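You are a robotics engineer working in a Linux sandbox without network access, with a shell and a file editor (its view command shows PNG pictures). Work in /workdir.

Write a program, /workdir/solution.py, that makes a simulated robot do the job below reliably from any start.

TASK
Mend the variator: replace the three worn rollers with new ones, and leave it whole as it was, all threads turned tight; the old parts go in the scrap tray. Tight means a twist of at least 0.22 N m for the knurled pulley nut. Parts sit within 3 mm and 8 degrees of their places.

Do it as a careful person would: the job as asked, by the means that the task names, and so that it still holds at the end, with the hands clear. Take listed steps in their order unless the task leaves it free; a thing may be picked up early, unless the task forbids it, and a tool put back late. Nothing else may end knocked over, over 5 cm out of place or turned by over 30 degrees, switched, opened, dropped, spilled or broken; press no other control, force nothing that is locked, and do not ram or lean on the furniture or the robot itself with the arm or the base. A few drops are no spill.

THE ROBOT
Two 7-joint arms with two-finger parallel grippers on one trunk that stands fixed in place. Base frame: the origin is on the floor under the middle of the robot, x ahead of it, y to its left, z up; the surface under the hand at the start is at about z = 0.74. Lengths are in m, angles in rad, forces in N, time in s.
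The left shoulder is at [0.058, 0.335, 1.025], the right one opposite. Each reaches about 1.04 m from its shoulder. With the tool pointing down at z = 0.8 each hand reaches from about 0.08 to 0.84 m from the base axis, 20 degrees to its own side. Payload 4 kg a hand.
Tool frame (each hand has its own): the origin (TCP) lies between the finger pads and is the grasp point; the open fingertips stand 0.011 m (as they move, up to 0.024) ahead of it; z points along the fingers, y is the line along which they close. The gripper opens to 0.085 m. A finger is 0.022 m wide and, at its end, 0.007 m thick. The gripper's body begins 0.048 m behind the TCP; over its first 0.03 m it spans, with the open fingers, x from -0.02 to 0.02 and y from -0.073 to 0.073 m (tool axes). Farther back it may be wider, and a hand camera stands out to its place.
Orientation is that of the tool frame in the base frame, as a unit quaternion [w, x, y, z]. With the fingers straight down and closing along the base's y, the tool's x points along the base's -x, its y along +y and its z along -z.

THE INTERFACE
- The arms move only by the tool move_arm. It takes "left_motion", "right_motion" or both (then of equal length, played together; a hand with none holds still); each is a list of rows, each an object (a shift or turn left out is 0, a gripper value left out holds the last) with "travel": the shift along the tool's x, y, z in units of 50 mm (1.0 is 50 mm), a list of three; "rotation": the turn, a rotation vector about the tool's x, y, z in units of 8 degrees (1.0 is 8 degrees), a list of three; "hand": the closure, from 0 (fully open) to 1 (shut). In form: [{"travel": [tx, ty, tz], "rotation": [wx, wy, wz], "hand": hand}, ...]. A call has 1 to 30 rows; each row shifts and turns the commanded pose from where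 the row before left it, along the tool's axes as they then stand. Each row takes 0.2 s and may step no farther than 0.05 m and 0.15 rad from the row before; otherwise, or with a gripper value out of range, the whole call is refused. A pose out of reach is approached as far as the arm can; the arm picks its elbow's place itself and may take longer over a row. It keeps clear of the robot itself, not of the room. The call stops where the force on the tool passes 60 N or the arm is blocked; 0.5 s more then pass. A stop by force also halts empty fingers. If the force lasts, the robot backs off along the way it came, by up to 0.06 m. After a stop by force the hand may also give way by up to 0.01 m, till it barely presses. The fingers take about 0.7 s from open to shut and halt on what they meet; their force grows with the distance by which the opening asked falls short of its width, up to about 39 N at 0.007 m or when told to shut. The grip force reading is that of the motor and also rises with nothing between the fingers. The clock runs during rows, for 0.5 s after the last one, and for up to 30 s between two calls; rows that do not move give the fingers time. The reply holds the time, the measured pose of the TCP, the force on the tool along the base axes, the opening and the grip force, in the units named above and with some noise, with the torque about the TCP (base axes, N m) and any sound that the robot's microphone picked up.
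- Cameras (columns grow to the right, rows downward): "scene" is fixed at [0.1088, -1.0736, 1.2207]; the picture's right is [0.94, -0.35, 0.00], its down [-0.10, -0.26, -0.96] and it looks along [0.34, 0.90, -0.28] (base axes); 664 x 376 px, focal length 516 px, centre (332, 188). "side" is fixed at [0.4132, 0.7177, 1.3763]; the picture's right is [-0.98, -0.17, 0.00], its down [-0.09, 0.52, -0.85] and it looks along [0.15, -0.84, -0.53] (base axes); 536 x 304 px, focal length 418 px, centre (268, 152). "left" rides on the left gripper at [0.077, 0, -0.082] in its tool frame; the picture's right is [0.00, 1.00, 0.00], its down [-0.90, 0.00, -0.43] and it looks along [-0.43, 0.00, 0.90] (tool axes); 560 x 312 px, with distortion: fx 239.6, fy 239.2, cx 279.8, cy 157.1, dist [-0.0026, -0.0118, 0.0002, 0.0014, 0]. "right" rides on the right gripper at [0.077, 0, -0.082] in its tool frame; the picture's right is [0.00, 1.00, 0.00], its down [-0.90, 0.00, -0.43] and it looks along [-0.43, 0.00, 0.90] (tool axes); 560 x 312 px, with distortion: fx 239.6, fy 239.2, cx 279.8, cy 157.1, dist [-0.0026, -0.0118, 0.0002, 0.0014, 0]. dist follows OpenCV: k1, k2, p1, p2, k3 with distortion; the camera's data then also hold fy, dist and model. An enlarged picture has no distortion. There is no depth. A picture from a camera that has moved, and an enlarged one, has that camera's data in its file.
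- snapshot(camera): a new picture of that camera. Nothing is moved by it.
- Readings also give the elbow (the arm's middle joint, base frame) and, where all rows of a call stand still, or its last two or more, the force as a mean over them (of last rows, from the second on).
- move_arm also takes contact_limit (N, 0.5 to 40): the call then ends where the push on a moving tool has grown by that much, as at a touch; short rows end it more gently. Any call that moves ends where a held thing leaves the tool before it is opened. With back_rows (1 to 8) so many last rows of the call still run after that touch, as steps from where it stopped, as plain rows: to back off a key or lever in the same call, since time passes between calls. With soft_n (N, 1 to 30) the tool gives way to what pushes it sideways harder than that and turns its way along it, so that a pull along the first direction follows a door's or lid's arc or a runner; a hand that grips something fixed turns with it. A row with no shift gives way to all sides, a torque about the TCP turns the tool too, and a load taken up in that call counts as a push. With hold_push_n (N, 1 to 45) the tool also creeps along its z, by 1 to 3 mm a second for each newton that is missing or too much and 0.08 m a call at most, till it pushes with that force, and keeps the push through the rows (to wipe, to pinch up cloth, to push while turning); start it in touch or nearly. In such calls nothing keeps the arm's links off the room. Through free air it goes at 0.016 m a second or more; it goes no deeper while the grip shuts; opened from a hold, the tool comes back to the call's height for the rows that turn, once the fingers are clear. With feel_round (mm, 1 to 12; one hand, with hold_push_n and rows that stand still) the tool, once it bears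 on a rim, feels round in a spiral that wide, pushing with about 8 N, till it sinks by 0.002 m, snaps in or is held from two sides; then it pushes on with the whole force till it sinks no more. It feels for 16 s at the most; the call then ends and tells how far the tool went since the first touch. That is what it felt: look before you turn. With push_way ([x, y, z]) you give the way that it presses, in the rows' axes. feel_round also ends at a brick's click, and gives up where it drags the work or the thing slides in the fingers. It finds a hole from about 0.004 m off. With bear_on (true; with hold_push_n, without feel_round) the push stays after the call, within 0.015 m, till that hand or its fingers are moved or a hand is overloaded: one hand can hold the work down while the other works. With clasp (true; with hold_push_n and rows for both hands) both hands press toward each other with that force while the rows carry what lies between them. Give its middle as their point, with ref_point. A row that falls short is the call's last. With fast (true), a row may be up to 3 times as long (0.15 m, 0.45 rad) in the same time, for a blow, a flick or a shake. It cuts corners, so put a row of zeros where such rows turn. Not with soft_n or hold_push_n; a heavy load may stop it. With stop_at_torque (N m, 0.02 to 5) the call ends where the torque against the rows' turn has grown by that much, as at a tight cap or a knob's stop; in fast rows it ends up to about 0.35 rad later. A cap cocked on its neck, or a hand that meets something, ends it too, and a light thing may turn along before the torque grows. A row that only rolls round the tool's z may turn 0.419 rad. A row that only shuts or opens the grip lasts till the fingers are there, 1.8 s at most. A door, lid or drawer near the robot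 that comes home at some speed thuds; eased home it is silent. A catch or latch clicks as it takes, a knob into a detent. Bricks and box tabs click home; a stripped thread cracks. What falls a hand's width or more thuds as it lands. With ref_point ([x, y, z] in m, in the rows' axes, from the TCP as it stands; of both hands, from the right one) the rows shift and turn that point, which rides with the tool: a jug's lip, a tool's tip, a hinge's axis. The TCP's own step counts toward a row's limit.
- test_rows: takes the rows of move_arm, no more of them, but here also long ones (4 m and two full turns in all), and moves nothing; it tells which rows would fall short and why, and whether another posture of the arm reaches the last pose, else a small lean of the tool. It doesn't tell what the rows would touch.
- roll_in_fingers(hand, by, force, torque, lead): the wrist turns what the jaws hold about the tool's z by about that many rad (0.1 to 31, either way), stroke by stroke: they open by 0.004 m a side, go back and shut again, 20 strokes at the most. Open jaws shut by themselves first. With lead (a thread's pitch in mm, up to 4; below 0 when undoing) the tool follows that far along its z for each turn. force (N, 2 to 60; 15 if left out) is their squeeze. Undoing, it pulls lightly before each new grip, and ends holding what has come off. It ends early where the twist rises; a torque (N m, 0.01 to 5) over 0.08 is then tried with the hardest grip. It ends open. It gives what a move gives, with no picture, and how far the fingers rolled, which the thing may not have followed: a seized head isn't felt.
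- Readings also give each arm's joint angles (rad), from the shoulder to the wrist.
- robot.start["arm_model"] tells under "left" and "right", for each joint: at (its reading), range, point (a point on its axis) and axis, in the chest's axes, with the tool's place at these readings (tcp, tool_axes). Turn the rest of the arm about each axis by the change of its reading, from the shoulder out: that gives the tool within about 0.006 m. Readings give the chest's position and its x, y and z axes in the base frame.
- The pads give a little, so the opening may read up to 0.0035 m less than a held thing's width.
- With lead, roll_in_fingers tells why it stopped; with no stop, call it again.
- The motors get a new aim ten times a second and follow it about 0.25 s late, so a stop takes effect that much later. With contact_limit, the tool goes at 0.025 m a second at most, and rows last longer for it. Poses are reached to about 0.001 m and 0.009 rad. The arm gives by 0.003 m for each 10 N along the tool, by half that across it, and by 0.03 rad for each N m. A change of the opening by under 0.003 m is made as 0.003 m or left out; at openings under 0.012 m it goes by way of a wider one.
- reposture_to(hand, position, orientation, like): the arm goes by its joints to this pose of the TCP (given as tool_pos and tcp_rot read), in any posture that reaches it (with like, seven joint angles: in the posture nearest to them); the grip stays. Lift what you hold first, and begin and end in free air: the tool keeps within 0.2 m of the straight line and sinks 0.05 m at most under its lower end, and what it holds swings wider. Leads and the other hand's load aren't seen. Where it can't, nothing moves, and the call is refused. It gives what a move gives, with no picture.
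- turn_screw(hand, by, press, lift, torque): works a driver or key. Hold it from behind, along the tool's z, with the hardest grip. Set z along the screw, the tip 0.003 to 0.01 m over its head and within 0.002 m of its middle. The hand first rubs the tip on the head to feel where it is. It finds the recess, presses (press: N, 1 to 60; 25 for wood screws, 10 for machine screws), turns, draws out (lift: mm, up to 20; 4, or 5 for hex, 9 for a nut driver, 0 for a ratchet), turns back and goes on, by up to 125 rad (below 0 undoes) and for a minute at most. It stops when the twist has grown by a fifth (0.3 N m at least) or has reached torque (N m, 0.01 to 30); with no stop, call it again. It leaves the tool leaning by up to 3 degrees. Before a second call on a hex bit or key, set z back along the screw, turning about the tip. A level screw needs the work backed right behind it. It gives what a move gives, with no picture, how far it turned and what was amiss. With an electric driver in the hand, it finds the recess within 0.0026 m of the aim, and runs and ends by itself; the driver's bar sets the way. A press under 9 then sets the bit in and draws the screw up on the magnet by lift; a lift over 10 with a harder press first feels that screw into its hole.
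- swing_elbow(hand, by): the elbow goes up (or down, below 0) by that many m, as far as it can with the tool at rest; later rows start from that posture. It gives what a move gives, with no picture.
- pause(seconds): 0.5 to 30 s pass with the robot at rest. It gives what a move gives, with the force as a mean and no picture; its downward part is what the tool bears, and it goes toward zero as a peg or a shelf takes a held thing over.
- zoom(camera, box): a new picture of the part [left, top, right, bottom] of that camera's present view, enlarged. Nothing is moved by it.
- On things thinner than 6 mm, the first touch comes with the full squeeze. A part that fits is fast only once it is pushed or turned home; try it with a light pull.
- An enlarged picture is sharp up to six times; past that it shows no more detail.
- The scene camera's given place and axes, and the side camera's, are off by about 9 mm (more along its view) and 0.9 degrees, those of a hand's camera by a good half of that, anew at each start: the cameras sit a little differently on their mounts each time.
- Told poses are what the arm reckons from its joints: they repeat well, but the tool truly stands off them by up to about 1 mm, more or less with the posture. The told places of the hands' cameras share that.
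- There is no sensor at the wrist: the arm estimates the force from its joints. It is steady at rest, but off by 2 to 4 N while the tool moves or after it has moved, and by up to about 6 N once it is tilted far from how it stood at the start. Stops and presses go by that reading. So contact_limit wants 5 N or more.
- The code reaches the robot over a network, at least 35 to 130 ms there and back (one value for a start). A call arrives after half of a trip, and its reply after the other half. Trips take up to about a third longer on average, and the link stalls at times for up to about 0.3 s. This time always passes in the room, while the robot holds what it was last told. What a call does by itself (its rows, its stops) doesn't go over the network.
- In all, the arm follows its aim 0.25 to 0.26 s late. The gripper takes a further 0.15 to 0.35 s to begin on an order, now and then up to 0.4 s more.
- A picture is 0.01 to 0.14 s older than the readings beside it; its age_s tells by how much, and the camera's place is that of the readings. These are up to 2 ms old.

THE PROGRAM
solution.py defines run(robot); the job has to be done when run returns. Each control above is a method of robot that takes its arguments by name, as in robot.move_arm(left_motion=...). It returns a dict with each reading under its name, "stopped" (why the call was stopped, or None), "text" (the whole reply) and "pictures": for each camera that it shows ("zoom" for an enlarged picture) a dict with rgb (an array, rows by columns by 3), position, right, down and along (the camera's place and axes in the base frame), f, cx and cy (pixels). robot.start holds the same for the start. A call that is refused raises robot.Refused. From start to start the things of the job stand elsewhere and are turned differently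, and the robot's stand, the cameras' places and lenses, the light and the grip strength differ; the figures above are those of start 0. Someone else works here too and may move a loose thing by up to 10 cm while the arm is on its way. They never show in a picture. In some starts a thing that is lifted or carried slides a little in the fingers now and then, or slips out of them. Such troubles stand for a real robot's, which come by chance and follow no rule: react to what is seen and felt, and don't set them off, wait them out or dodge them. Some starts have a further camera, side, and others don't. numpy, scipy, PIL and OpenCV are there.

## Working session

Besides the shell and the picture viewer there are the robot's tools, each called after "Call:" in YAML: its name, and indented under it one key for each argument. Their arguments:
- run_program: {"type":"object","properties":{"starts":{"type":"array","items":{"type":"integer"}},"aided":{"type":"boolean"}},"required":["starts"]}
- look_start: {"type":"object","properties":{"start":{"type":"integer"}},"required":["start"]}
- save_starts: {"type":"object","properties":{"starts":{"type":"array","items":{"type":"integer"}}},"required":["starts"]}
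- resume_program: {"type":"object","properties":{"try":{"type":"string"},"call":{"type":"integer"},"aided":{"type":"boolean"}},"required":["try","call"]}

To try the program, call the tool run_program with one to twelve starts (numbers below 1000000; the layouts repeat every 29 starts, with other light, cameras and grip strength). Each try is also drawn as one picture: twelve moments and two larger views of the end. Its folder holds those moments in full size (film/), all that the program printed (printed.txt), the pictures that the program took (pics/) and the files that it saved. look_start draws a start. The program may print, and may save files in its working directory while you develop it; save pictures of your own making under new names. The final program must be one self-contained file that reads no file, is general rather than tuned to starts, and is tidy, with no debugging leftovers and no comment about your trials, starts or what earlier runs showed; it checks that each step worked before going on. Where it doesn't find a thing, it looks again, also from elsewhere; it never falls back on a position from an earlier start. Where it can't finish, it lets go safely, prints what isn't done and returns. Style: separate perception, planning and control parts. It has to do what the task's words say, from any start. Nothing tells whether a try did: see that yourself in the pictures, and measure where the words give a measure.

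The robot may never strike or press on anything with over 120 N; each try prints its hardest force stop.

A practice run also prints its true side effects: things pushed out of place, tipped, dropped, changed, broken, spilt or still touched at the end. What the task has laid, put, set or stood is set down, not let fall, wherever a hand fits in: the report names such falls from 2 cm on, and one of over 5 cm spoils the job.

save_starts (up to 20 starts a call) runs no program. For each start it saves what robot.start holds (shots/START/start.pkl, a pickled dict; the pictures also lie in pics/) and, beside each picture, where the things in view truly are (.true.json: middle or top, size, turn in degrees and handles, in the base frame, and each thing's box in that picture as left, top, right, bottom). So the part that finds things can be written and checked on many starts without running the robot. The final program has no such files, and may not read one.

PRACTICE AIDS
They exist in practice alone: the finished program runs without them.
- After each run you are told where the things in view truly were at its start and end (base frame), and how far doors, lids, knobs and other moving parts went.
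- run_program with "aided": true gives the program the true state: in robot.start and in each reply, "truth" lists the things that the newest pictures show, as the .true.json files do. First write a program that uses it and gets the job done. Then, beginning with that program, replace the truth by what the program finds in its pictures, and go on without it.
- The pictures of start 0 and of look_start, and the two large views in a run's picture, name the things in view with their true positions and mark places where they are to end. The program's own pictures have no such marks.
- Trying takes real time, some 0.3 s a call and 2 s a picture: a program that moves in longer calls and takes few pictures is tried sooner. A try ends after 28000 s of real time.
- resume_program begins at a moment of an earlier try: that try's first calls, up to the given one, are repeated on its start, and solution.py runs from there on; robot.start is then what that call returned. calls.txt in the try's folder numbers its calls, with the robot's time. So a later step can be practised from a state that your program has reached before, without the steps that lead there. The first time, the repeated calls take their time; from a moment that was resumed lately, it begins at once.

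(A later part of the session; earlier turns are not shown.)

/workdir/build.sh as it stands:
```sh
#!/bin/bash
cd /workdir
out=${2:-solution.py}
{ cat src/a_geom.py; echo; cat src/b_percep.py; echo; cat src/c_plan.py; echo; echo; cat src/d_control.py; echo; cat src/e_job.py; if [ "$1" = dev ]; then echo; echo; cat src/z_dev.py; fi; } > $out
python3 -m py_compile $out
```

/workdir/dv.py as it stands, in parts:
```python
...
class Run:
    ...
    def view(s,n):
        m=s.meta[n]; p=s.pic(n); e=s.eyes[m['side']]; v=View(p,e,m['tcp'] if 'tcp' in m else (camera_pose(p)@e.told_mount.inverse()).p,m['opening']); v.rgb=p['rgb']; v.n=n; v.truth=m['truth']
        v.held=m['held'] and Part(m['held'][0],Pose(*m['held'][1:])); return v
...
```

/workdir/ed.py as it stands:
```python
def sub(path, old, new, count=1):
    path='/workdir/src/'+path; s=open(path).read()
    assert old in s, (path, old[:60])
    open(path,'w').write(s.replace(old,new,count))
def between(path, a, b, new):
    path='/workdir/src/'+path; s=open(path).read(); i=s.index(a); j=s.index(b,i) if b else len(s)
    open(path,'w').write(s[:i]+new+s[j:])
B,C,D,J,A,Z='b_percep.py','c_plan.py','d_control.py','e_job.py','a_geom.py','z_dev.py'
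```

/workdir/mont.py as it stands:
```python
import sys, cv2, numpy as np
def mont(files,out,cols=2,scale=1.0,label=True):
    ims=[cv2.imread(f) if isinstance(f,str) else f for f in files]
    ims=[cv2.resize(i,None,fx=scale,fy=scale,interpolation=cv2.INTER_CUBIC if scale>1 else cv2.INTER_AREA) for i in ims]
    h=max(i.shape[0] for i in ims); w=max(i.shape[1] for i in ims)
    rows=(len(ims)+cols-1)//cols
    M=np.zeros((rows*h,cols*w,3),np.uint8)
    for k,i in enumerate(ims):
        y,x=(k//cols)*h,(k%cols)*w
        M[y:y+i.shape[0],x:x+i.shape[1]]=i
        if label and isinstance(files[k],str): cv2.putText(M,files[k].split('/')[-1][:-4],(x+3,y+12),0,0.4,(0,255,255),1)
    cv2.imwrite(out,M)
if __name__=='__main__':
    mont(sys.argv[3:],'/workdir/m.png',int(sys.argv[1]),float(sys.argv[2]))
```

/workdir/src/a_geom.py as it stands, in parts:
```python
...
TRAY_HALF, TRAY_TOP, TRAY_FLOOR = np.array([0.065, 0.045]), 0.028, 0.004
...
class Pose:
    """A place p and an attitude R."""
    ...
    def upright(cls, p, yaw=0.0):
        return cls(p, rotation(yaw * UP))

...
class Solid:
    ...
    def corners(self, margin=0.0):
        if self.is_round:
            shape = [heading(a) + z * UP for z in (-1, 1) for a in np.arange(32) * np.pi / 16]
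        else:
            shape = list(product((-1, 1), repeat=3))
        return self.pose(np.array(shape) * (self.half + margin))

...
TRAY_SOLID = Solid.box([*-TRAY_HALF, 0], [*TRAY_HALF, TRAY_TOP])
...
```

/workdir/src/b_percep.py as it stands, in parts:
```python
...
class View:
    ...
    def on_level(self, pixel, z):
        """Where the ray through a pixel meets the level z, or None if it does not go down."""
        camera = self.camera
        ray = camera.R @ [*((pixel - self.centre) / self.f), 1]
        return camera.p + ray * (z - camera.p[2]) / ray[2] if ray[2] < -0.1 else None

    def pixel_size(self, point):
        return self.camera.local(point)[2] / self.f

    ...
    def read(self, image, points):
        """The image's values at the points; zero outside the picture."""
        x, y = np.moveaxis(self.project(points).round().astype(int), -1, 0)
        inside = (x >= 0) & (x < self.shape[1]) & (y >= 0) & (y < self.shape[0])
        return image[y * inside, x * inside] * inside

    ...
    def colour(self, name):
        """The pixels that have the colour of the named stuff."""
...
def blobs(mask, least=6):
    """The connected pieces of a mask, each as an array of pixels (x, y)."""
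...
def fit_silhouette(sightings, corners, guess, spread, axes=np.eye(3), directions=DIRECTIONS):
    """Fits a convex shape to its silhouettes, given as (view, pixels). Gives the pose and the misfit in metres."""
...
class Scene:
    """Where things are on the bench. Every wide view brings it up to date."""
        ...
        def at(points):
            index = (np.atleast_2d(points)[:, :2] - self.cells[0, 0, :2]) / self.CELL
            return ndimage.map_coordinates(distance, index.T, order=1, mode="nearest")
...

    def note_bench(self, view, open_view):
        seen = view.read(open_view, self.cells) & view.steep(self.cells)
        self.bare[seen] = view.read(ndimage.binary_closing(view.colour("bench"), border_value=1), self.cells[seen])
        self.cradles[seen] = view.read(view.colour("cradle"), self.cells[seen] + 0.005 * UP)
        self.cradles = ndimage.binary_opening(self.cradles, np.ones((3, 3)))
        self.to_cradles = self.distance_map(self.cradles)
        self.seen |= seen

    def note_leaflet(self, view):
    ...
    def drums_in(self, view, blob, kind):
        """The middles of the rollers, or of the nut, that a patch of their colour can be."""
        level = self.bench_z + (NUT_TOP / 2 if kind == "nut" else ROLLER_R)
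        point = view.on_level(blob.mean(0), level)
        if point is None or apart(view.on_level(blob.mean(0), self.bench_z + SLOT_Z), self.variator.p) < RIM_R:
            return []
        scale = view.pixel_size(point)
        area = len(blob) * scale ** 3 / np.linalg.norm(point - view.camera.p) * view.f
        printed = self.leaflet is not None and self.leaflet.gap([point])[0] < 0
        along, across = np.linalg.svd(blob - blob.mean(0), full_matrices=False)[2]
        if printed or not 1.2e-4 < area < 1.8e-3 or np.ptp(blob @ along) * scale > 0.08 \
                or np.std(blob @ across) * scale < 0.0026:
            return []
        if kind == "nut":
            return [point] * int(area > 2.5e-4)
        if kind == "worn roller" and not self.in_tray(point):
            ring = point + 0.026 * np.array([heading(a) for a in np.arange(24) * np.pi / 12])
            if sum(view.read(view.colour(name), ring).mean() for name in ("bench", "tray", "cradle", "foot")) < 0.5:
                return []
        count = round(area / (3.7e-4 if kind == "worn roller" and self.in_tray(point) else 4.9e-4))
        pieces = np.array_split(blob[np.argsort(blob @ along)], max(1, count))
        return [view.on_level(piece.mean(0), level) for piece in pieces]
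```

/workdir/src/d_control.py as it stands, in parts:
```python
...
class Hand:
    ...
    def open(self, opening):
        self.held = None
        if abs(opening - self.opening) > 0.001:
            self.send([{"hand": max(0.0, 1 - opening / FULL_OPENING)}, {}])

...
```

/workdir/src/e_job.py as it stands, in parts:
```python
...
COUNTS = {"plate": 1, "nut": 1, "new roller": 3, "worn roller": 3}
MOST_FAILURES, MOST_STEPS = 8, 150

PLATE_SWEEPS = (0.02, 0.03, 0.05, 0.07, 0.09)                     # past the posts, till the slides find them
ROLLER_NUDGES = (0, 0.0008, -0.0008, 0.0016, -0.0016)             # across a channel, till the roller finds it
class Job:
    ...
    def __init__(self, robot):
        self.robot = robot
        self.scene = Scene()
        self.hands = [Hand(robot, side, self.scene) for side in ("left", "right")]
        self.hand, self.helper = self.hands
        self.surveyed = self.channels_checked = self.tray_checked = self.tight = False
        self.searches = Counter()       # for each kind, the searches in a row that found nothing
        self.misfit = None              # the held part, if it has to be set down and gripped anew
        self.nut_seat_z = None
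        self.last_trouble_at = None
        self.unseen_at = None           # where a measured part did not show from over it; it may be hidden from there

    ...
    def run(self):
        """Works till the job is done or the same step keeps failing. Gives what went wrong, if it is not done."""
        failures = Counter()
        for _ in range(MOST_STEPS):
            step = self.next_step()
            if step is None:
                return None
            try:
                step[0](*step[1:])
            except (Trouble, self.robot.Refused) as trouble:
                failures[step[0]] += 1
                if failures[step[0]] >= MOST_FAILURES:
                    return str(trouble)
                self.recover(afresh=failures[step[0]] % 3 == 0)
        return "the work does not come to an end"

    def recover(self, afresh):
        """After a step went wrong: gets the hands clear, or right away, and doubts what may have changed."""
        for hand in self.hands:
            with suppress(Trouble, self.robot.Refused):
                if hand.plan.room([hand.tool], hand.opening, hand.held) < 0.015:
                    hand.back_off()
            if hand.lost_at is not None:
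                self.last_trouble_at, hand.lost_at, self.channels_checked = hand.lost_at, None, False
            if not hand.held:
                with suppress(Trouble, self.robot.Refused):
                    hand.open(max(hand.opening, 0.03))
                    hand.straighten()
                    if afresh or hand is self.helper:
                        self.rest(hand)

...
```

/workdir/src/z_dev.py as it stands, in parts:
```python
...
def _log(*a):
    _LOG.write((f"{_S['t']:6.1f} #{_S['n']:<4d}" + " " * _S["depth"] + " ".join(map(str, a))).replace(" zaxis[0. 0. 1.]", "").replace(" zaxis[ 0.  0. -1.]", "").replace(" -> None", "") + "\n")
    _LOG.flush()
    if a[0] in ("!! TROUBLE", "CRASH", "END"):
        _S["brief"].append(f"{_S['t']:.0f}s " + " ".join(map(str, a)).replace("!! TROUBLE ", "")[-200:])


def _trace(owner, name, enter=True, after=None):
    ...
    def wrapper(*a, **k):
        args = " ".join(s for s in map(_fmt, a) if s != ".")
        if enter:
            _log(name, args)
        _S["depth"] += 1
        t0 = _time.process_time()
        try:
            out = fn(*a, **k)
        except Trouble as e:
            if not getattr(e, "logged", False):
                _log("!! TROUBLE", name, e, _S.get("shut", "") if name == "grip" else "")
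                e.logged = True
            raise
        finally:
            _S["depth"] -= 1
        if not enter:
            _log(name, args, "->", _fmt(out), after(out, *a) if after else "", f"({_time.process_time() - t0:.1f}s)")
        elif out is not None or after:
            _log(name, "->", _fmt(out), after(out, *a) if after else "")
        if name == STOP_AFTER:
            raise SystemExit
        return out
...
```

```bash
cd /workdir; cat dv.py | head -40; cat > v_.py <<'EOF'
from dv import *
r=Run('040_start95')
ims=[]
for n in (17,19,21,23,25,27,29,31,33,43,45,55):
    v=r.view(n)
    out=[]
    for blob in blobs(ndimage.binary_closing(v.colour("tray"), iterations=2), 300):
        middle = v.on_level(blob.mean(0), .74 + TRAY_TOP / 2)
        if middle is None: continue
        pose, misfit = min((fit_silhouette([(v, blob)], TRAY_SOLID.corners(-0.001), Pose.upright([*middle[:2], .74], yaw), [0.05, 0.05, 0, 0, 0, 1]) for yaw in np.arange(4) * np.pi / 4), key=lambda fit: fit[1])
        out.append((round(len(blob) * v.pixel_size(middle) ** 2,4), round(misfit,4), pose.p[:2].round(3)))
    print(n,out)
    im=np.clip(v.image*120,0,255).astype(np.uint8); im[v.colour("tray")]//=2
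    ims.append(cv2.resize(im,None,fx=.7,fy=.7))
mont(ims,'m.png',4)
EOF
python3 v_.py
```

```text
# offline access to the views of a dev run
import pickle, json, sys
from mont import mont
exec(open('/workdir/src/a_geom.py').read()+open('/workdir/src/b_percep.py').read()+open('/workdir/src/c_plan.py').read())
np.set_printoptions(precision=4,suppress=True,linewidth=170)
class Run:
    def __init__(s,d):
        s.d='/workdir/runs/'+d; s.k=pickle.load(open(s.d+'/views.pkl','rb')); s.meta={v['n']:v for v in s.k['views']}
        s.eyes={}
        import glob; s.files=dict(zip([v['n'] for v in s.k['views']],sorted(glob.glob(s.d+'/pics/*_zoom.png'),key=lambda f:int(f.split('/')[-1].split('_')[0]))))
        for side,e in s.k['eyes'].items():
            eye=Eye.__new__(Eye); eye.told_mount=Pose(*e['mount']); eye.bench_colour=e['colour']; eye.f=e['f']; eye.centre=e['centre']; eye.size=e['size']; eye.calibrated=True
            last=[v for v in s.k['views'] if v['side']==side][-1]; eye.error=Pose(*last['error']); eye.fingers=Pose(last.get('fingers',[0,0,0])); s.eyes[side]=eye
        s.variator=Pose(*s.k['variator']) if s.k['variator'] else None
    def pic(s,n):
        j=json.load(open(s.files[n][:-3]+'json')); j=j.get('camera',j)
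        p={k:(np.array(v) if isinstance(v,list) else v) for k,v in j.items()}; p['rgb']=cv2.imread(s.files[n])[...,::-1]; return p
    def view(s,n):
        m=s.meta[n]; p=s.pic(n); e=s.eyes[m['side']]; v=View(p,e,m['tcp'] if 'tcp' in m else (camera_pose(p)@e.told_mount.inverse()).p,m['opening']); v.rgb=p['rgb']; v.n=n; v.truth=m['truth']
        v.held=m['held'] and Part(m['held'][0],Pose(*m['held'][1:])); return v
def draw(v,outline=None,pose=None,k=2,solids=()):
    im=cv2.resize(v.rgb[...,::-1].copy(),None,fx=k,fy=k,interpolation=cv2.INTER_CUBIC)
    if outline is not None:
        e=find_edges(v,outline,pose,3); px=v.project(pose(e[0])); err=((px-e[1])*e[2]).sum(1)
        tol=max(1.0,0.0004/v.pixel_size(pose.p))
        for p,g,x in zip(px,e[3],err): cv2.circle(im,tuple(((p+.5)*k-.5).round().astype(int).tolist()),1,(0,255,0) if g and abs(x)<tol else (0,0,255) if g else (255,0,255),-1)
    for so in solids: cv2.polylines(im,[cv2.convexHull(((v.project(so.corners())+.5)*k-.5).round().astype(np.int32))],True,(0,255,255),1)
    cv2.putText(im,str(v.n),(3,14),0,.5,(0,255,255),1)
    return im
17 [(np.float64(0.0086), np.float64(0.0064), array([ 0.651, -0.086])), (np.float64(0.0678), np.float64(0.1624), array([-0.015, -0.66 ])), (np.float64(0.0109), np.float64(0.0184), array([-0.203, -0.481]))]
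19 [(np.float64(0.0136), np.float64(0.0034), array([ 0.651, -0.083]))]
21 [(np.float64(0.0062), np.float64(0.0241), array([1.057, 0.621]))]
23 [(np.float64(0.0112), np.float64(0.0039), array([ 0.654, -0.084]))]
25 []
27 [(np.float64(0.0036), np.float64(0.0313), array([ 1.079, -0.215]))]
29 [(np.float64(0.0034), np.float64(0.0353), array([0.677, 0.799]))]
31 [(np.float64(0.376), np.float64(0.3818), array([ 1.422, -0.528])), (np.float64(0.002), np.float64(0.0505), array([ 0.667, -0.093]))]
33 [(np.float64(0.0006), np.float64(0.0678), array([ 0.544, -0.532])), (np.float64(0.0012), np.float64(0.0575), array([ 0.533, -0.535]))]
43 [(np.float64(0.0124), np.float64(0.0088), array([ 0.651, -0.08 ]))]
45 []
55 [(np.float64(0.0135), np.float64(0.0013), array([ 0.653, -0.083]))]
```

View /workdir/m.png

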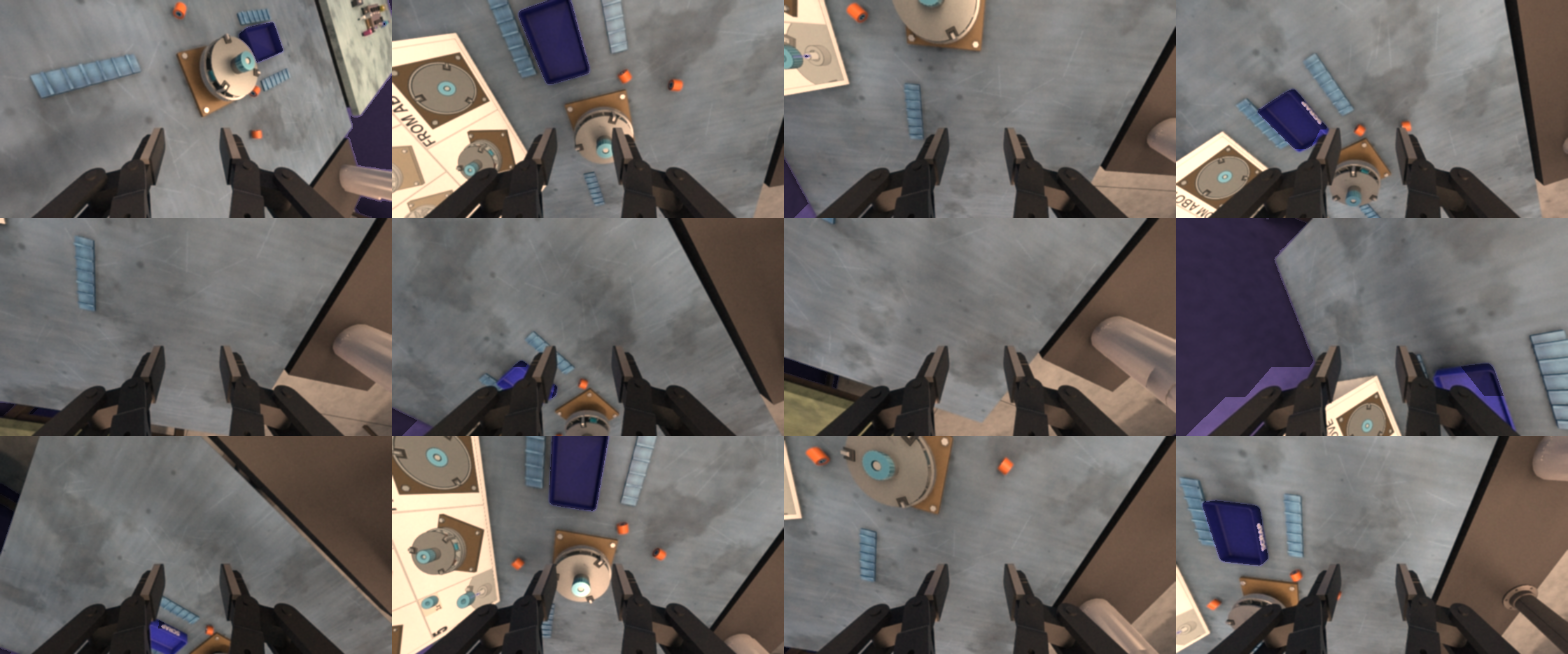

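```bash
cd /workdir; cat > e_.py <<'EOF'
from ed import *
sub(B,'''    def note_bench(self, view, open_view):
''','''    def note_bench(self, view, open_view):
        """Maps bare bench and cradles. The place of a tray that has shown only in part is left to be looked at."""
''')
sub(B,'''        self.seen |= seen
''','''        self.seen |= seen & ~view.read(view.colour("tray") & (self.tray is None), self.cells)
''')
EOF
python3 e_.py; ./build.sh dev; awk 'length>120{print FILENAME": "FNR": "length}' src/[a-e]*.py
```

```text
(no output)
```

Call:
run_program:
  starts: [95,101,102,103,104,105,106,107,108,109,110,111]
  aided: true

```text
start 95: the program ran to its end; ended at 851 s after 284 calls; force stops 0; side effects: none; picture: runs/041_start95/film.png
truly, at the start (base frame, m): blue roller middle [0.439, 0.056, 0.751], turned -110.0 degrees; blue roller middle [0.76, 0.138, 0.751], turned -131.0 degrees; blue roller middle [0.539, 0.01, 0.751], turned -158.0 degrees; yellow roller middle [0.577, 0.091, 0.801], turned -150.0 degrees; ramp plate middle [0.61, 0.11, 0.822], turned -90.0 degrees; knurled pulley nut middle [0.61, 0.11, 0.838], turned -90.0 degrees; worn roller middle [0.61, 0.072, 0.801], turned -90.0 degrees; scrap tray top [0.651, -0.082, 0.744], turned -89.0 degrees; roller cradle middle [0.54, -0.11, 0.745], turned -90.0 degrees; scrap tray middle [0.651, -0.082, 0.754], turned -89.0 degrees; roller cradle middle [0.73, -0.11, 0.745], turned -90.0 degrees; roller cradle middle [0.68, 0.33, 0.745], turned -90.0 degrees
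truly, at the end (base frame, m): blue roller middle [0.643, 0.129, 0.801], turned 31.0 degrees; blue roller middle [0.61, 0.073, 0.801], turned 90.0 degrees; blue roller middle [0.577, 0.129, 0.801], turned 150.0 degrees; yellow roller middle [0.577, 0.091, 0.801], turned -150.0 degrees; ramp plate middle [0.61, 0.111, 0.822], turned -90.0 degrees; knurled pulley nut middle [0.61, 0.11, 0.838], turned 68.0 degrees; worn roller middle [0.653, -0.1, 0.755], turned -90.0 degrees; worn roller middle [0.651, -0.042, 0.755], turned -90.0 degrees; worn roller middle [0.652, -0.069, 0.755], turned 90.0 degrees; scrap tray top [0.651, -0.082, 0.744], turned -89.0 degrees; roller cradle middle [0.68, 0.33, 0.745], turned -90.0 degrees
851s END

start 101: the program ran to its end; ended at 853 s after 289 calls; force stops 0; side effects: none; picture: runs/041_start101/film.png
truly, at the start (base frame, m): blue roller middle [0.625, 0.206, 0.751], turned 128.0 degrees; blue roller middle [0.569, 0.017, 0.751], turned 28.0 degrees; blue roller middle [0.549, 0.089, 0.751], turned 47.0 degrees; yellow roller middle [0.627, 0.091, 0.801], turned -150.0 degrees; ramp plate middle [0.66, 0.11, 0.822], turned -90.0 degrees; knurled pulley nut middle [0.66, 0.11, 0.838], turned -90.0 degrees; worn roller middle [0.66, 0.072, 0.801], turned -90.0 degrees; worn roller middle [0.627, 0.129, 0.801], turned 150.0 degrees; scrap tray top [0.688, -0.087, 0.744], turned -83.0 degrees; roller cradle middle [0.59, -0.11, 0.745], turned -90.0 degrees; scrap tray middle [0.688, -0.087, 0.754], turned -83.0 degrees; roller cradle middle [0.73, 0.33, 0.745], turned -90.0 degrees
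truly, at the end (base frame, m): blue roller middle [0.628, 0.129, 0.801], turned -30.0 degrees; blue roller middle [0.66, 0.073, 0.801], turned -90.0 degrees; blue roller middle [0.694, 0.129, 0.801], turned 30.0 degrees; yellow roller middle [0.627, 0.091, 0.801], turned -150.0 degrees; ramp plate middle [0.66, 0.111, 0.822], turned -90.0 degrees; knurled pulley nut middle [0.66, 0.11, 0.838], turned -109.0 degrees; worn roller middle [0.687, -0.092, 0.756], turned -68.0 degrees; worn roller middle [0.71, -0.06, 0.755], turned -22.0 degrees; worn roller middle [0.666, -0.062, 0.755], turned -157.0 degrees; scrap tray top [0.688, -0.087, 0.744], turned -83.0 degrees; roller cradle middle [0.73, 0.33, 0.745], turned -90.0 degrees
853s END

start 102: the program ran to its end; ended at 823 s after 278 calls; force stops 0; side effects: none; picture: runs/041_start102/film.png
truly, at the start (base frame, m): blue roller middle [0.643, -0.2, 0.751], turned 93.0 degrees; yellow roller middle [0.693, 0.091, 0.801], turned -30.0 degrees; blue roller middle [0.798, 0.009, 0.751], turned 162.0 degrees; blue roller middle [0.565, -0.008, 0.751], turned 166.0 degrees; yellow roller middle [0.627, 0.091, 0.801], turned -150.0 degrees; ramp plate middle [0.661, 0.11, 0.822], turned -90.0 degrees; knurled pulley nut middle [0.66, 0.11, 0.838], turned -90.0 degrees; worn roller middle [0.66, 0.072, 0.801], turned -90.0 degrees; scrap tray top [0.69, -0.053, 0.744], turned -94.0 degrees; roller cradle middle [0.59, -0.11, 0.745], turned -90.0 degrees; scrap tray middle [0.69, -0.053, 0.754], turned -94.0 degrees
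truly, at the end (base frame, m): blue roller middle [0.628, 0.129, 0.801], turned 150.0 degrees; yellow roller middle [0.693, 0.091, 0.801], turned -30.0 degrees; blue roller middle [0.66, 0.071, 0.801], turned 90.0 degrees; blue roller middle [0.693, 0.128, 0.801], turned -150.0 degrees; yellow roller middle [0.627, 0.091, 0.801], turned -150.0 degrees; ramp plate middle [0.661, 0.11, 0.822], turned -91.0 degrees; knurled pulley nut middle [0.66, 0.11, 0.838], turned -131.0 degrees; worn roller middle [0.689, -0.083, 0.755], turned -67.0 degrees; worn roller middle [0.692, -0.012, 0.755], turned 68.0 degrees; worn roller middle [0.692, -0.041, 0.755], turned 90.0 degrees; scrap tray top [0.69, -0.053, 0.744], turned -94.0 degrees; roller cradle middle [0.73, 0.33, 0.745], turned -90.0 degrees
823s END

start 103: the program ran to its end; ended at 828 s after 273 calls; force stops 0; side effects: none; picture: runs/041_start103/film.png
truly, at the start (base frame, m): blue roller middle [0.669, 0.217, 0.751], turned -56.0 degrees; blue roller middle [0.554, 0.022, 0.751], turned -9.0 degrees; yellow roller middle [0.66, 0.148, 0.801], turned 90.0 degrees; blue roller middle [0.498, 0.098, 0.751], turned 1.0 degrees; yellow roller middle [0.627, 0.091, 0.801], turned -150.0 degrees; ramp plate middle [0.661, 0.11, 0.822], turned -90.0 degrees; knurled pulley nut middle [0.66, 0.11, 0.838], turned -90.0 degrees; worn roller middle [0.66, 0.072, 0.801], turned -90.0 degrees; worn roller middle [0.627, 0.129, 0.801], turned 150.0 degrees; scrap tray top [0.687, -0.088, 0.744], turned -100.0 degrees; roller cradle middle [0.59, -0.11, 0.745], turned -90.0 degrees; scrap tray middle [0.687, -0.088, 0.754], turned -100.0 degrees; roller cradle middle [0.78, -0.11,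 0.745], turned -90.0 degrees
truly, at the end (base frame, m): blue roller middle [0.661, 0.072, 0.801], turned -90.0 degrees; blue roller middle [0.628, 0.129, 0.801], turned -30.0 degrees; yellow roller middle [0.66, 0.148, 0.801], turned 90.0 degrees; blue roller middle [0.693, 0.129, 0.801], turned 30.0 degrees; ramp plate middle [0.66, 0.11, 0.822], turned -90.0 degrees; knurled pulley nut middle [0.66, 0.11, 0.838], turned -116.0 degrees; worn roller middle [0.698, -0.103, 0.756], turned -23.0 degrees; worn roller middle [0.696, -0.065, 0.755], turned -67.0 degrees; worn roller middle [0.67, -0.085, 0.755], turned -179.0 degrees; scrap tray top [0.687, -0.088, 0.744], turned -100.0 degrees; roller cradle middle [0.73, 0.33, 0.745], turned -90.0 degrees
828s END

start 104: the program ran to its end; ended at 848 s after 281 calls; force stops 0; side effects: none; picture: runs/041_start104/film.png
truly, at the start (base frame, m): blue roller middle [0.534, -0.15, 0.751], turned 33.0 degrees; blue roller middle [0.651, -0.127, 0.751], turned -112.0 degrees; yellow roller middle [0.66, 0.198, 0.801], turned 90.0 degrees; blue roller middle [0.513, 0.197, 0.751], turned 99.0 degrees; yellow roller middle [0.627, 0.141, 0.801], turned -150.0 degrees; ramp plate middle [0.661, 0.16, 0.822], turned -90.0 degrees; knurled pulley nut middle [0.66, 0.16, 0.838], turned -90.0 degrees; worn roller middle [0.627, 0.179, 0.801], turned 150.0 degrees; scrap tray top [0.674, -0.029, 0.744], turned -84.0 degrees; roller cradle middle [0.59, -0.06, 0.745], turned -90.0 degrees; scrap tray middle [0.674, -0.029, 0.754], turned -84.0 degrees
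truly, at the end (base frame, m): blue roller middle [0.628, 0.179, 0.801], turned -30.0 degrees; blue roller middle [0.66, 0.121, 0.801], turned 89.0 degrees; yellow roller middle [0.66, 0.198, 0.801], turned 90.0 degrees; blue roller middle [0.693, 0.179, 0.801], turned -150.0 degrees; ramp plate middle [0.66, 0.16, 0.822], turned -90.0 degrees; knurled pulley nut middle [0.66, 0.16, 0.838], turned -122.0 degrees; worn roller middle [0.657, -0.059, 0.755], turned 1.0 degrees; worn roller middle [0.692, 0.001, 0.755], turned 23.0 degrees; worn roller middle [0.653, -0.003, 0.755], turned -157.0 degrees; scrap tray top [0.674, -0.029, 0.744], turned -84.0 degrees; roller cradle middle [0.73, 0.38, 0.745], turned -90.0 degrees
848s END

start 105: the program ran to its end; ended at 933 s after 326 calls; force stops 0; side effects: none; picture: runs/041_start105/film.png
truly, at the start (base frame, m): blue roller middle [0.594, 0.172, 0.751], turned 165.0 degrees; blue roller middle [0.403, 0.045, 0.751], turned -100.0 degrees; yellow roller middle [0.61, 0.098, 0.801], turned 90.0 degrees; blue roller middle [0.498, -0.01, 0.751], turned 150.0 degrees; yellow roller middle [0.577, 0.041, 0.801], turned -150.0 degrees; ramp plate middle [0.61, 0.06, 0.822], turned -90.0 degrees; knurled pulley nut middle [0.61, 0.06, 0.838], turned -90.0 degrees; worn roller middle [0.61, 0.022, 0.801], turned -90.0 degrees; worn roller middle [0.577, 0.079, 0.801], turned 150.0 degrees; scrap tray top [0.64, -0.113, 0.744], turned -92.0 degrees; roller cradle middle [0.54, -0.16, 0.745], turned -90.0 degrees; scrap tray middle [0.64, -0.113, 0.754], turned -92.0 degrees; roller cradle middle [0.73, -0.16, 0.745], turned -90.0 degrees; roller cradle middle [0.68, 0.28, 0.745],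 turned -90.0 degrees
truly, at the end (base frame, m): blue roller middle [0.61, 0.022, 0.801], turned 90.0 degrees; blue roller middle [0.642, 0.079, 0.801], turned 30.0 degrees; yellow roller middle [0.61, 0.098, 0.801], turned 90.0 degrees; blue roller middle [0.577, 0.079, 0.801], turned 150.0 degrees; ramp plate middle [0.611, 0.06, 0.822], turned -90.0 degrees; knurled pulley nut middle [0.61, 0.06, 0.838], turned -127.0 degrees; worn roller middle [0.661, -0.115, 0.755], turned -22.0 degrees; worn roller middle [0.642, -0.074, 0.755], turned -90.0 degrees; worn roller middle [0.621, -0.099, 0.755], turned -157.0 degrees; scrap tray top [0.64, -0.113, 0.744], turned -92.0 degrees; roller cradle middle [0.68, 0.28, 0.745], turned -90.0 degrees
608s travel the plate slipped out of the fingers ; 933s END

start 106: the program ran to its end; ended at 877 s after 285 calls; force stops 0; side effects: none; picture: runs/041_start106/film.png
truly, at the start (base frame, m): blue roller middle [0.503, -0.027, 0.752], turned -36.0 degrees; yellow roller middle [0.693, 0.191, 0.801], turned -30.0 degrees; blue roller middle [0.581, -0.162, 0.751], turned -100.0 degrees; yellow roller middle [0.66, 0.248, 0.801], turned 90.0 degrees; blue roller middle [0.7, 0.098, 0.751], turned -27.0 degrees; yellow roller middle [0.627, 0.191, 0.801], turned -150.0 degrees; ramp plate middle [0.66, 0.21, 0.822], turned -90.0 degrees; knurled pulley nut middle [0.66, 0.21, 0.838], turned -90.0 degrees; worn roller middle [0.66, 0.172, 0.801], turned -90.0 degrees; scrap tray top [0.693, -0.032, 0.744], turned -98.0 degrees; roller cradle middle [0.591, -0.004, 0.745], turned -101.0 degrees; roller cradle middle [0.73, 0.43, 0.745], turned -90.0 degrees; scrap tray middle [0.693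, -0.032, 0.754], turned -98.0 degrees
truly, at the end (base frame, m): blue roller middle [0.694, 0.23, 0.801], turned 30.0 degrees; yellow roller middle [0.693, 0.191, 0.801], turned -30.0 degrees; blue roller middle [0.66, 0.173, 0.801], turned -90.0 degrees; yellow roller middle [0.66, 0.248, 0.801], turned 90.0 degrees; blue roller middle [0.628, 0.229, 0.801], turned -30.0 degrees; yellow roller middle [0.627, 0.191, 0.801], turned -150.0 degrees; ramp plate middle [0.661, 0.21, 0.822], turned -90.0 degrees; knurled pulley nut middle [0.66, 0.21, 0.838], turned -111.0 degrees; worn roller middle [0.715, -0.036, 0.755], turned -22.0 degrees; worn roller middle [0.698, 0.009, 0.755], turned 68.0 degrees; worn roller middle [0.674, -0.029, 0.755], turned -180.0 degrees; scrap tray top [0.693, -0.032, 0.744], turned -98.0 degrees; roller cradle middle [0.73, 0.43, 0.745], turned -90.0 degrees
877s END

start 107: the program ran to its end; ended at 905 s after 299 calls; force stops 0; side effects: none; picture: runs/041_start107/film.png
truly, at the start (base frame, m): blue roller middle [0.513, -0.014, 0.751], turned 71.0 degrees; blue roller middle [0.408, -0.125, 0.751], turned -171.0 degrees; yellow roller middle [0.61, 0.098, 0.801], turned 90.0 degrees; blue roller middle [0.49, 0.077, 0.751], turned -154.0 degrees; yellow roller middle [0.577, 0.041, 0.801], turned -150.0 degrees; ramp plate middle [0.611, 0.06, 0.822], turned -90.0 degrees; knurled pulley nut middle [0.61, 0.06, 0.838], turned -90.0 degrees; worn roller middle [0.643, 0.079, 0.801], turned 30.0 degrees; worn roller middle [0.577, 0.079, 0.801], turned 150.0 degrees; scrap tray top [0.627, -0.106, 0.744], turned -101.0 degrees; roller cradle middle [0.54, -0.16, 0.745], turned -90.0 degrees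; scrap tray middle [0.627, -0.106, 0.754], turned -101.0 degrees; roller cradle middle [0.73, -0.16, 0.745], turned -90.0 degrees
truly, at the end (base frame, m): blue roller middle [0.577, 0.079, 0.801], turned 150.0 degrees; blue roller middle [0.611, 0.021, 0.801], turned 90.0 degrees; yellow roller middle [0.61, 0.098, 0.801], turned 90.0 degrees; blue roller middle [0.643, 0.079, 0.801], turned -150.0 degrees; ramp plate middle [0.61, 0.06, 0.822], turned -90.0 degrees; knurled pulley nut middle [0.61, 0.06, 0.838], turned -116.0 degrees; worn roller middle [0.603, -0.13, 0.755], turned 1.0 degrees; worn roller middle [0.637, -0.064, 0.755], turned 68.0 degrees; worn roller middle [0.631, -0.092, 0.755], turned 67.0 degrees; scrap tray top [0.627, -0.106, 0.744], turned -101.0 degrees; roller cradle middle [0.68, 0.28, 0.745], turned -90.0 degrees
639s take the nut has been moved ; 641s measure the nut is not where it was ; 905s END

start 108: the program ran to its end; ended at 812 s after 281 calls; force stops 0; side effects: none; picture: runs/041_start108/film.png
truly, at the start (base frame, m): blue roller middle [0.635, 0.044, 0.751], turned -20.0 degrees; blue roller middle [0.405, -0.061, 0.751], turned 31.0 degrees; yellow roller middle [0.66, 0.198, 0.801], turned 90.0 degrees; blue roller middle [0.54, -0.209, 0.751], turned 62.0 degrees; yellow roller middle [0.627, 0.141, 0.801], turned -150.0 degrees; ramp plate middle [0.66, 0.16, 0.822], turned -90.0 degrees; knurled pulley nut middle [0.66, 0.16, 0.838], turned -90.0 degrees; worn roller middle [0.627, 0.179, 0.801], turned 150.0 degrees; scrap tray top [0.686, -0.062, 0.744], turned -96.0 degrees; roller cradle middle [0.59, -0.06, 0.745], turned -90.0 degrees
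truly, at the end (base frame, m): blue roller middle [0.628, 0.179, 0.801], turned -30.0 degrees; yellow roller middle [0.693, 0.141, 0.801], turned -30.0 degrees; blue roller middle [0.693, 0.179, 0.801], turned 31.0 degrees; yellow roller middle [0.66, 0.198, 0.801], turned 90.0 degrees; blue roller middle [0.661, 0.123, 0.801], turned 90.0 degrees; ramp plate middle [0.661, 0.161, 0.822], turned -90.0 degrees; knurled pulley nut middle [0.66, 0.16, 0.838], turned 90.0 degrees; worn roller middle [0.687, -0.078, 0.755], turned -68.0 degrees; worn roller middle [0.672, -0.031, 0.755], turned 0.0 degrees; worn roller middle [0.711, -0.036, 0.755], turned 179.0 degrees; scrap tray top [0.686, -0.062, 0.744], turned -96.0 degrees; roller cradle middle [0.73, 0.38, 0.745], turned -90.0 degrees
812s END

start 109: the program ran to its end; ended at 902 s after 325 calls; force stops 0; side effects: none; picture: runs/041_start109/film.png
truly, at the start (base frame, m): blue roller middle [0.746, 0.074, 0.751], turned 163.0 degrees; blue roller middle [0.407, -0.159, 0.749], turned 3.0 degrees; yellow roller middle [0.61, 0.098, 0.801], turned 90.0 degrees; blue roller middle [0.501, 0.161, 0.751], turned 80.0 degrees; yellow roller middle [0.577, 0.041, 0.801], turned -150.0 degrees; ramp plate middle [0.61, 0.06, 0.822], turned -90.0 degrees; knurled pulley nut middle [0.61, 0.06, 0.838], turned -90.0 degrees; worn roller middle [0.61, 0.022, 0.801], turned -90.0 degrees; scrap tray top [0.646, -0.166, 0.744], turned -90.0 degrees; roller cradle middle [0.68, 0.28, 0.745], turned -90.0 degrees; roller cradle middle [0.417, -0.062, 0.745], turned -104.0 degrees; scrap tray middle [0.646, -0.166, 0.754], turned -90.0 degrees
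truly, at the end (base frame, m): blue roller middle [0.609, 0.023, 0.801], turned 90.0 degrees; yellow roller middle [0.643, 0.041, 0.801], turned -30.0 degrees; blue roller middle [0.578, 0.079, 0.801], turned 150.0 degrees; yellow roller middle [0.61, 0.098, 0.801], turned 90.0 degrees; blue roller middle [0.643, 0.079, 0.801], turned -150.0 degrees; yellow roller middle [0.577, 0.041, 0.801], turned -150.0 degrees; ramp plate middle [0.61, 0.061, 0.822], turned -89.0 degrees; knurled pulley nut middle [0.61, 0.06, 0.838], turned -98.0 degrees; worn roller middle [0.657, -0.178, 0.756], turned -23.0 degrees; worn roller middle [0.648, -0.14, 0.755], turned -68.0 degrees; worn roller middle [0.618, -0.178, 0.755], turned 157.0 degrees; scrap tray top [0.646, -0.166, 0.744], turned -90.0 degrees; roller cradle middle [0.68, 0.28, 0.745], turned -90.0 degrees
389s put_down the place for the worn roller is not free ; 440s take the new roller has been moved ; 442s measure the new roller is not where it was ; 902s END

start 110: the program ran to its end; ended at 915 s after 319 calls; force stops 0; side effects: none; picture: runs/041_start110/film.png
truly, at the start (base frame, m): blue roller middle [0.763, 0.049, 0.751], turned -88.0 degrees; blue roller middle [0.789, -0.041, 0.751], turned 25.0 degrees; blue roller middle [0.753, -0.134, 0.751], turned 5.0 degrees; yellow roller middle [0.627, -0.059, 0.801], turned -150.0 degrees; ramp plate middle [0.661, -0.04, 0.822], turned -90.0 degrees; knurled pulley nut middle [0.66, -0.04, 0.838], turned -90.0 degrees; worn roller middle [0.66, -0.078, 0.801], turned -90.0 degrees; worn roller middle [0.627, -0.021, 0.801], turned 150.0 degrees; scrap tray top [0.511, -0.073, 0.744], turned -64.0 degrees; roller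 cradle middle [0.59, -0.26, 0.745], turned -90.0 degrees; scrap tray middle [0.511, -0.073, 0.754], turned -64.0 degrees; roller cradle middle [0.78, -0.26, 0.745], turned -90.0 degrees
truly, at the end (base frame, m): blue roller middle [0.661, -0.077, 0.801], turned -90.0 degrees; yellow roller middle [0.693, -0.059, 0.801], turned -30.0 degrees; blue roller middle [0.628, -0.021, 0.801], turned -30.0 degrees; yellow roller middle [0.627, -0.058, 0.801], turned -149.0 degrees; ramp plate middle [0.661, -0.04, 0.822], turned -90.0 degrees; knurled pulley nut middle [0.66, -0.04, 0.838], turned 79.0 degrees; worn roller middle [0.507, -0.106, 0.755], turned -135.0 degrees; worn roller middle [0.544, -0.089, 0.755], turned 23.0 degrees; worn roller middle [0.523, -0.052, 0.755], turned -158.0 degrees; scrap tray top [0.511, -0.073, 0.744], turned -64.0 degrees; roller cradle middle [0.59, -0.26, 0.745], turned -90.0 degrees; roller cradle middle [0.78, -0.26, 0.745], turned -90.0 degrees
915s END

start 111: the program ran to its end; ended at 37 s after 20 calls; force stops 0; side effects: none; picture: runs/041_start111/film.png
truly, at the start (base frame, m): blue roller middle [0.524, -0.216, 0.751], turned 77.0 degrees; blue roller middle [0.634, 0.175, 0.751], turned 49.0 degrees; yellow roller middle [0.66, 0.098, 0.801], turned 90.0 degrees; blue roller middle [0.48, -0.098, 0.751], turned 25.0 degrees; yellow roller middle [0.627, 0.041, 0.801], turned -150.0 degrees; ramp plate middle [0.66, 0.06, 0.822], turned -90.0 degrees; knurled pulley nut middle [0.66, 0.06, 0.838], turned -90.0 degrees; worn roller middle [0.66, 0.022, 0.801], turned -90.0 degrees; worn roller middle [0.627, 0.079, 0.801], turned 150.0 degrees; scrap tray top [0.671, -0.186,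 0.744], turned 87.0 degrees; roller cradle middle [0.59, -0.16, 0.745], turned -90.0 degrees; scrap tray middle [0.671, -0.186, 0.754], turned 87.0 degrees; roller cradle middle [0.78, -0.16, 0.745], turned -90.0 degrees
truly, at the end (base frame, m): blue roller middle [0.524, -0.216, 0.751], turned 77.0 degrees; blue roller middle [0.634, 0.175, 0.751], turned 49.0 degrees; yellow roller middle [0.66, 0.098, 0.801], turned 90.0 degrees; blue roller middle [0.48, -0.098, 0.751], turned 25.0 degrees; ramp plate middle [0.66, 0.06, 0.822], turned -90.0 degrees; knurled pulley nut middle [0.66, 0.06, 0.838], turned -90.0 degrees; worn roller middle [0.693, 0.079, 0.801], turned 30.0 degrees; worn roller middle [0.627, 0.079, 0.801], turned 150.0 degrees; scrap tray top [0.671, -0.186, 0.744], turned 87.0 degrees; roller cradle middle [0.73, 0.28, 0.745], turned -90.0 degrees; leaflet middle [0.924, 0.062, 0.873], turned -89.0 degrees; roller cradle middle [0.59, -0.16, 0.745], turned -90.0 degrees
37s g.norm((np.asarray(a)[..., :2] - np.asarray(b)[..., :2]), axis=-1)
                           ~~~~~~~~~~~~~^^^^^^^^^
IndexError: too many indices for array: array is 0-dimensional, but 1 were indexed
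```

```bash
cd /workdir; tail -32 runs/041_start111/log.txt | cut -c1-220; grep -n "not free" -B6 runs/041_start109/log.txt | cut -c1-220
```

```text
    trouble = job.run()
  File "solution.py", line 1803, in run
    step[0](*step[1:])
    ~~~~~~~^^^^^^^^^^^
  File "solution.py", line 2364, in wrapper
    out = fn(*a, **k)
  File "solution.py", line 1926, in survey
    if not self.search(scene.variator.p, lambda: scene.tray and not self.missing(), 0.24):
           ~~~~~~~~~~~^^^^^^^^^^^^^^^^^^^^^^^^^^^^^^^^^^^^^^^^^^^^^^^^^^^^^^^^^^^^^^^^^^^
  File "solution.py", line 2364, in wrapper
    out = fn(*a, **k)
  File "solution.py", line 1920, in search
    self.inspect(hand, point, SURVEY_DISTANCE)
    ~~~~~~~~~~~~^^^^^^^^^^^^^^^^^^^^^^^^^^^^^^
  File "solution.py", line 2364, in wrapper
    out = fn(*a, **k)
  File "solution.py", line 1906, in inspect
    self.scene.note(hand.look(), self.missing())
    ~~~~~~~~~~~~~~~^^^^^^^^^^^^^^^^^^^^^^^^^^^^^
  File "solution.py", line 2364, in wrapper
    out = fn(*a, **k)
  File "solution.py", line 1029, in note
    self.note_drums(view, open_view, kind, kind in missing)
    ~~~~~~~~~~~~~~~^^^^^^^^^^^^^^^^^^^^^^^^^^^^^^^^^^^^^^^^
  File "solution.py", line 1101, in note_drums
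    distances = [apart(point, part.middle) for point in found]
                 ~~~~~^^^^^^^^^^^^^^^^^^^^
  File "solution.py", line 89, in apart
    return np.linalg.norm((np.asarray(a)[..., :2] - np.asarray(b)[..., :2]), axis=-1)
                           ~~~~~~~~~~~~~^^^^^^^^^
IndexError: too many indices for array: array is 0-dimensional, but 1 were indexed

150- 379.3 #115  put_down left P(0.6467,-0.1559,0.7768|y89.7 zaxis[ 0.002 -0.242 -0.97 ]) tray
151- 386.3 #116   travel left P(0.6467,-0.1559,0.8218|y89.7 zaxis[ 0.002 -0.242 -0.97 ]) at P(0.6477,-0.1550,0.8204|y89.9 zaxis[ 0.003 -0.239 -0.971]) tw5.24/5.31 o0.0180 F[0.4, 0.4, 2.2] (0.2s)
152- 386.3 #117   looks_free V117 tray [ 0.6464 -0.1658  0.7436] 0.0190 -> False  (0.0s)
153- 386.3 #117   inspect left [ 0.6464 -0.1658  0.7436] 0.3400
154- 388.6 #118    travel left P(0.6010,-0.1131,0.9803|y57.4 zaxis[ 0.21  -0.179 -0.961]) at P(0.6014,-0.1132,0.9806|y57.5 zaxis[ 0.204 -0.177 -0.963]) tw4.73/4.84 o0.0180 F[-1.5, 0.3, 0.6] (0.0s)
155- 388.6 #119    note V119 [] tray P(0.6468,-0.1666,0.7396|y90.2) leaflet [0.8196 0.0716 0.7396] new[ 0.409 -0.156] new[0.746 0.078] new[0.501 0.161] nut[0.596 0.216] pla[ 0.5   -0.104] wor[ 0.647 -0.138] (0.1s)
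156: 388.6 #119   !! TROUBLE put_down the place for the worn roller is not free 
```

```bash
cd /workdir; cat > e_.py <<'EOF'
from ed import *
sub(B,'''        return [view.on_level(piece.mean(0), level) for piece in pieces]
''','''        points = [view.on_level(piece.mean(0), level) for piece in pieces]
        return [point for point in points if point is not None]
''')
sub(J,'''            except (Trouble, self.robot.Refused) as trouble:
                failures[step[0]] += 1
''','''            except self.setbacks as trouble:
                failures[step[0]] += 1
''')
s=open('/workdir/src/'+J).read()
s=s.replace("suppress(Trouble, self.robot.Refused)","suppress(*self.setbacks)")
open('/workdir/src/'+J,'w').write(s)
sub(J,'''        self.robot = robot
        self.scene = Scene()
''','''        self.setbacks = (Trouble, robot.Refused, *RECKONING_ERRORS)
        self.scene = Scene()
''')
sub(J,'''MOST_FAILURES, MOST_STEPS = 8, 150
''','''MOST_FAILURES, MOST_STEPS = 8, 150
RECKONING_ERRORS = (ArithmeticError, LookupError, TypeError, ValueError, cv2.error)     # as from a senseless picture
''')
sub(Z,'''                e.logged = True
            raise
''','''                e.logged = True
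            raise
        except RECKONING_ERRORS as e:
            if not getattr(e, "logged", False):
                _log("CRASH", _tb.format_exc())
                e.logged = True
            raise
''')
EOF
python3 e_.py; grep -n "self.robot" src/e_job.py; python3 -c "import numpy as np; print(np.linalg.LinAlgError.__mro__)"; ./build.sh dev; awk 'length>120{print FILENAME": "FNR": "length}' src/[a-e]*.py
```

```text
(<class 'numpy.linalg.LinAlgError'>, <class 'ValueError'>, <class 'Exception'>, <class 'BaseException'>, <class 'object'>)
```

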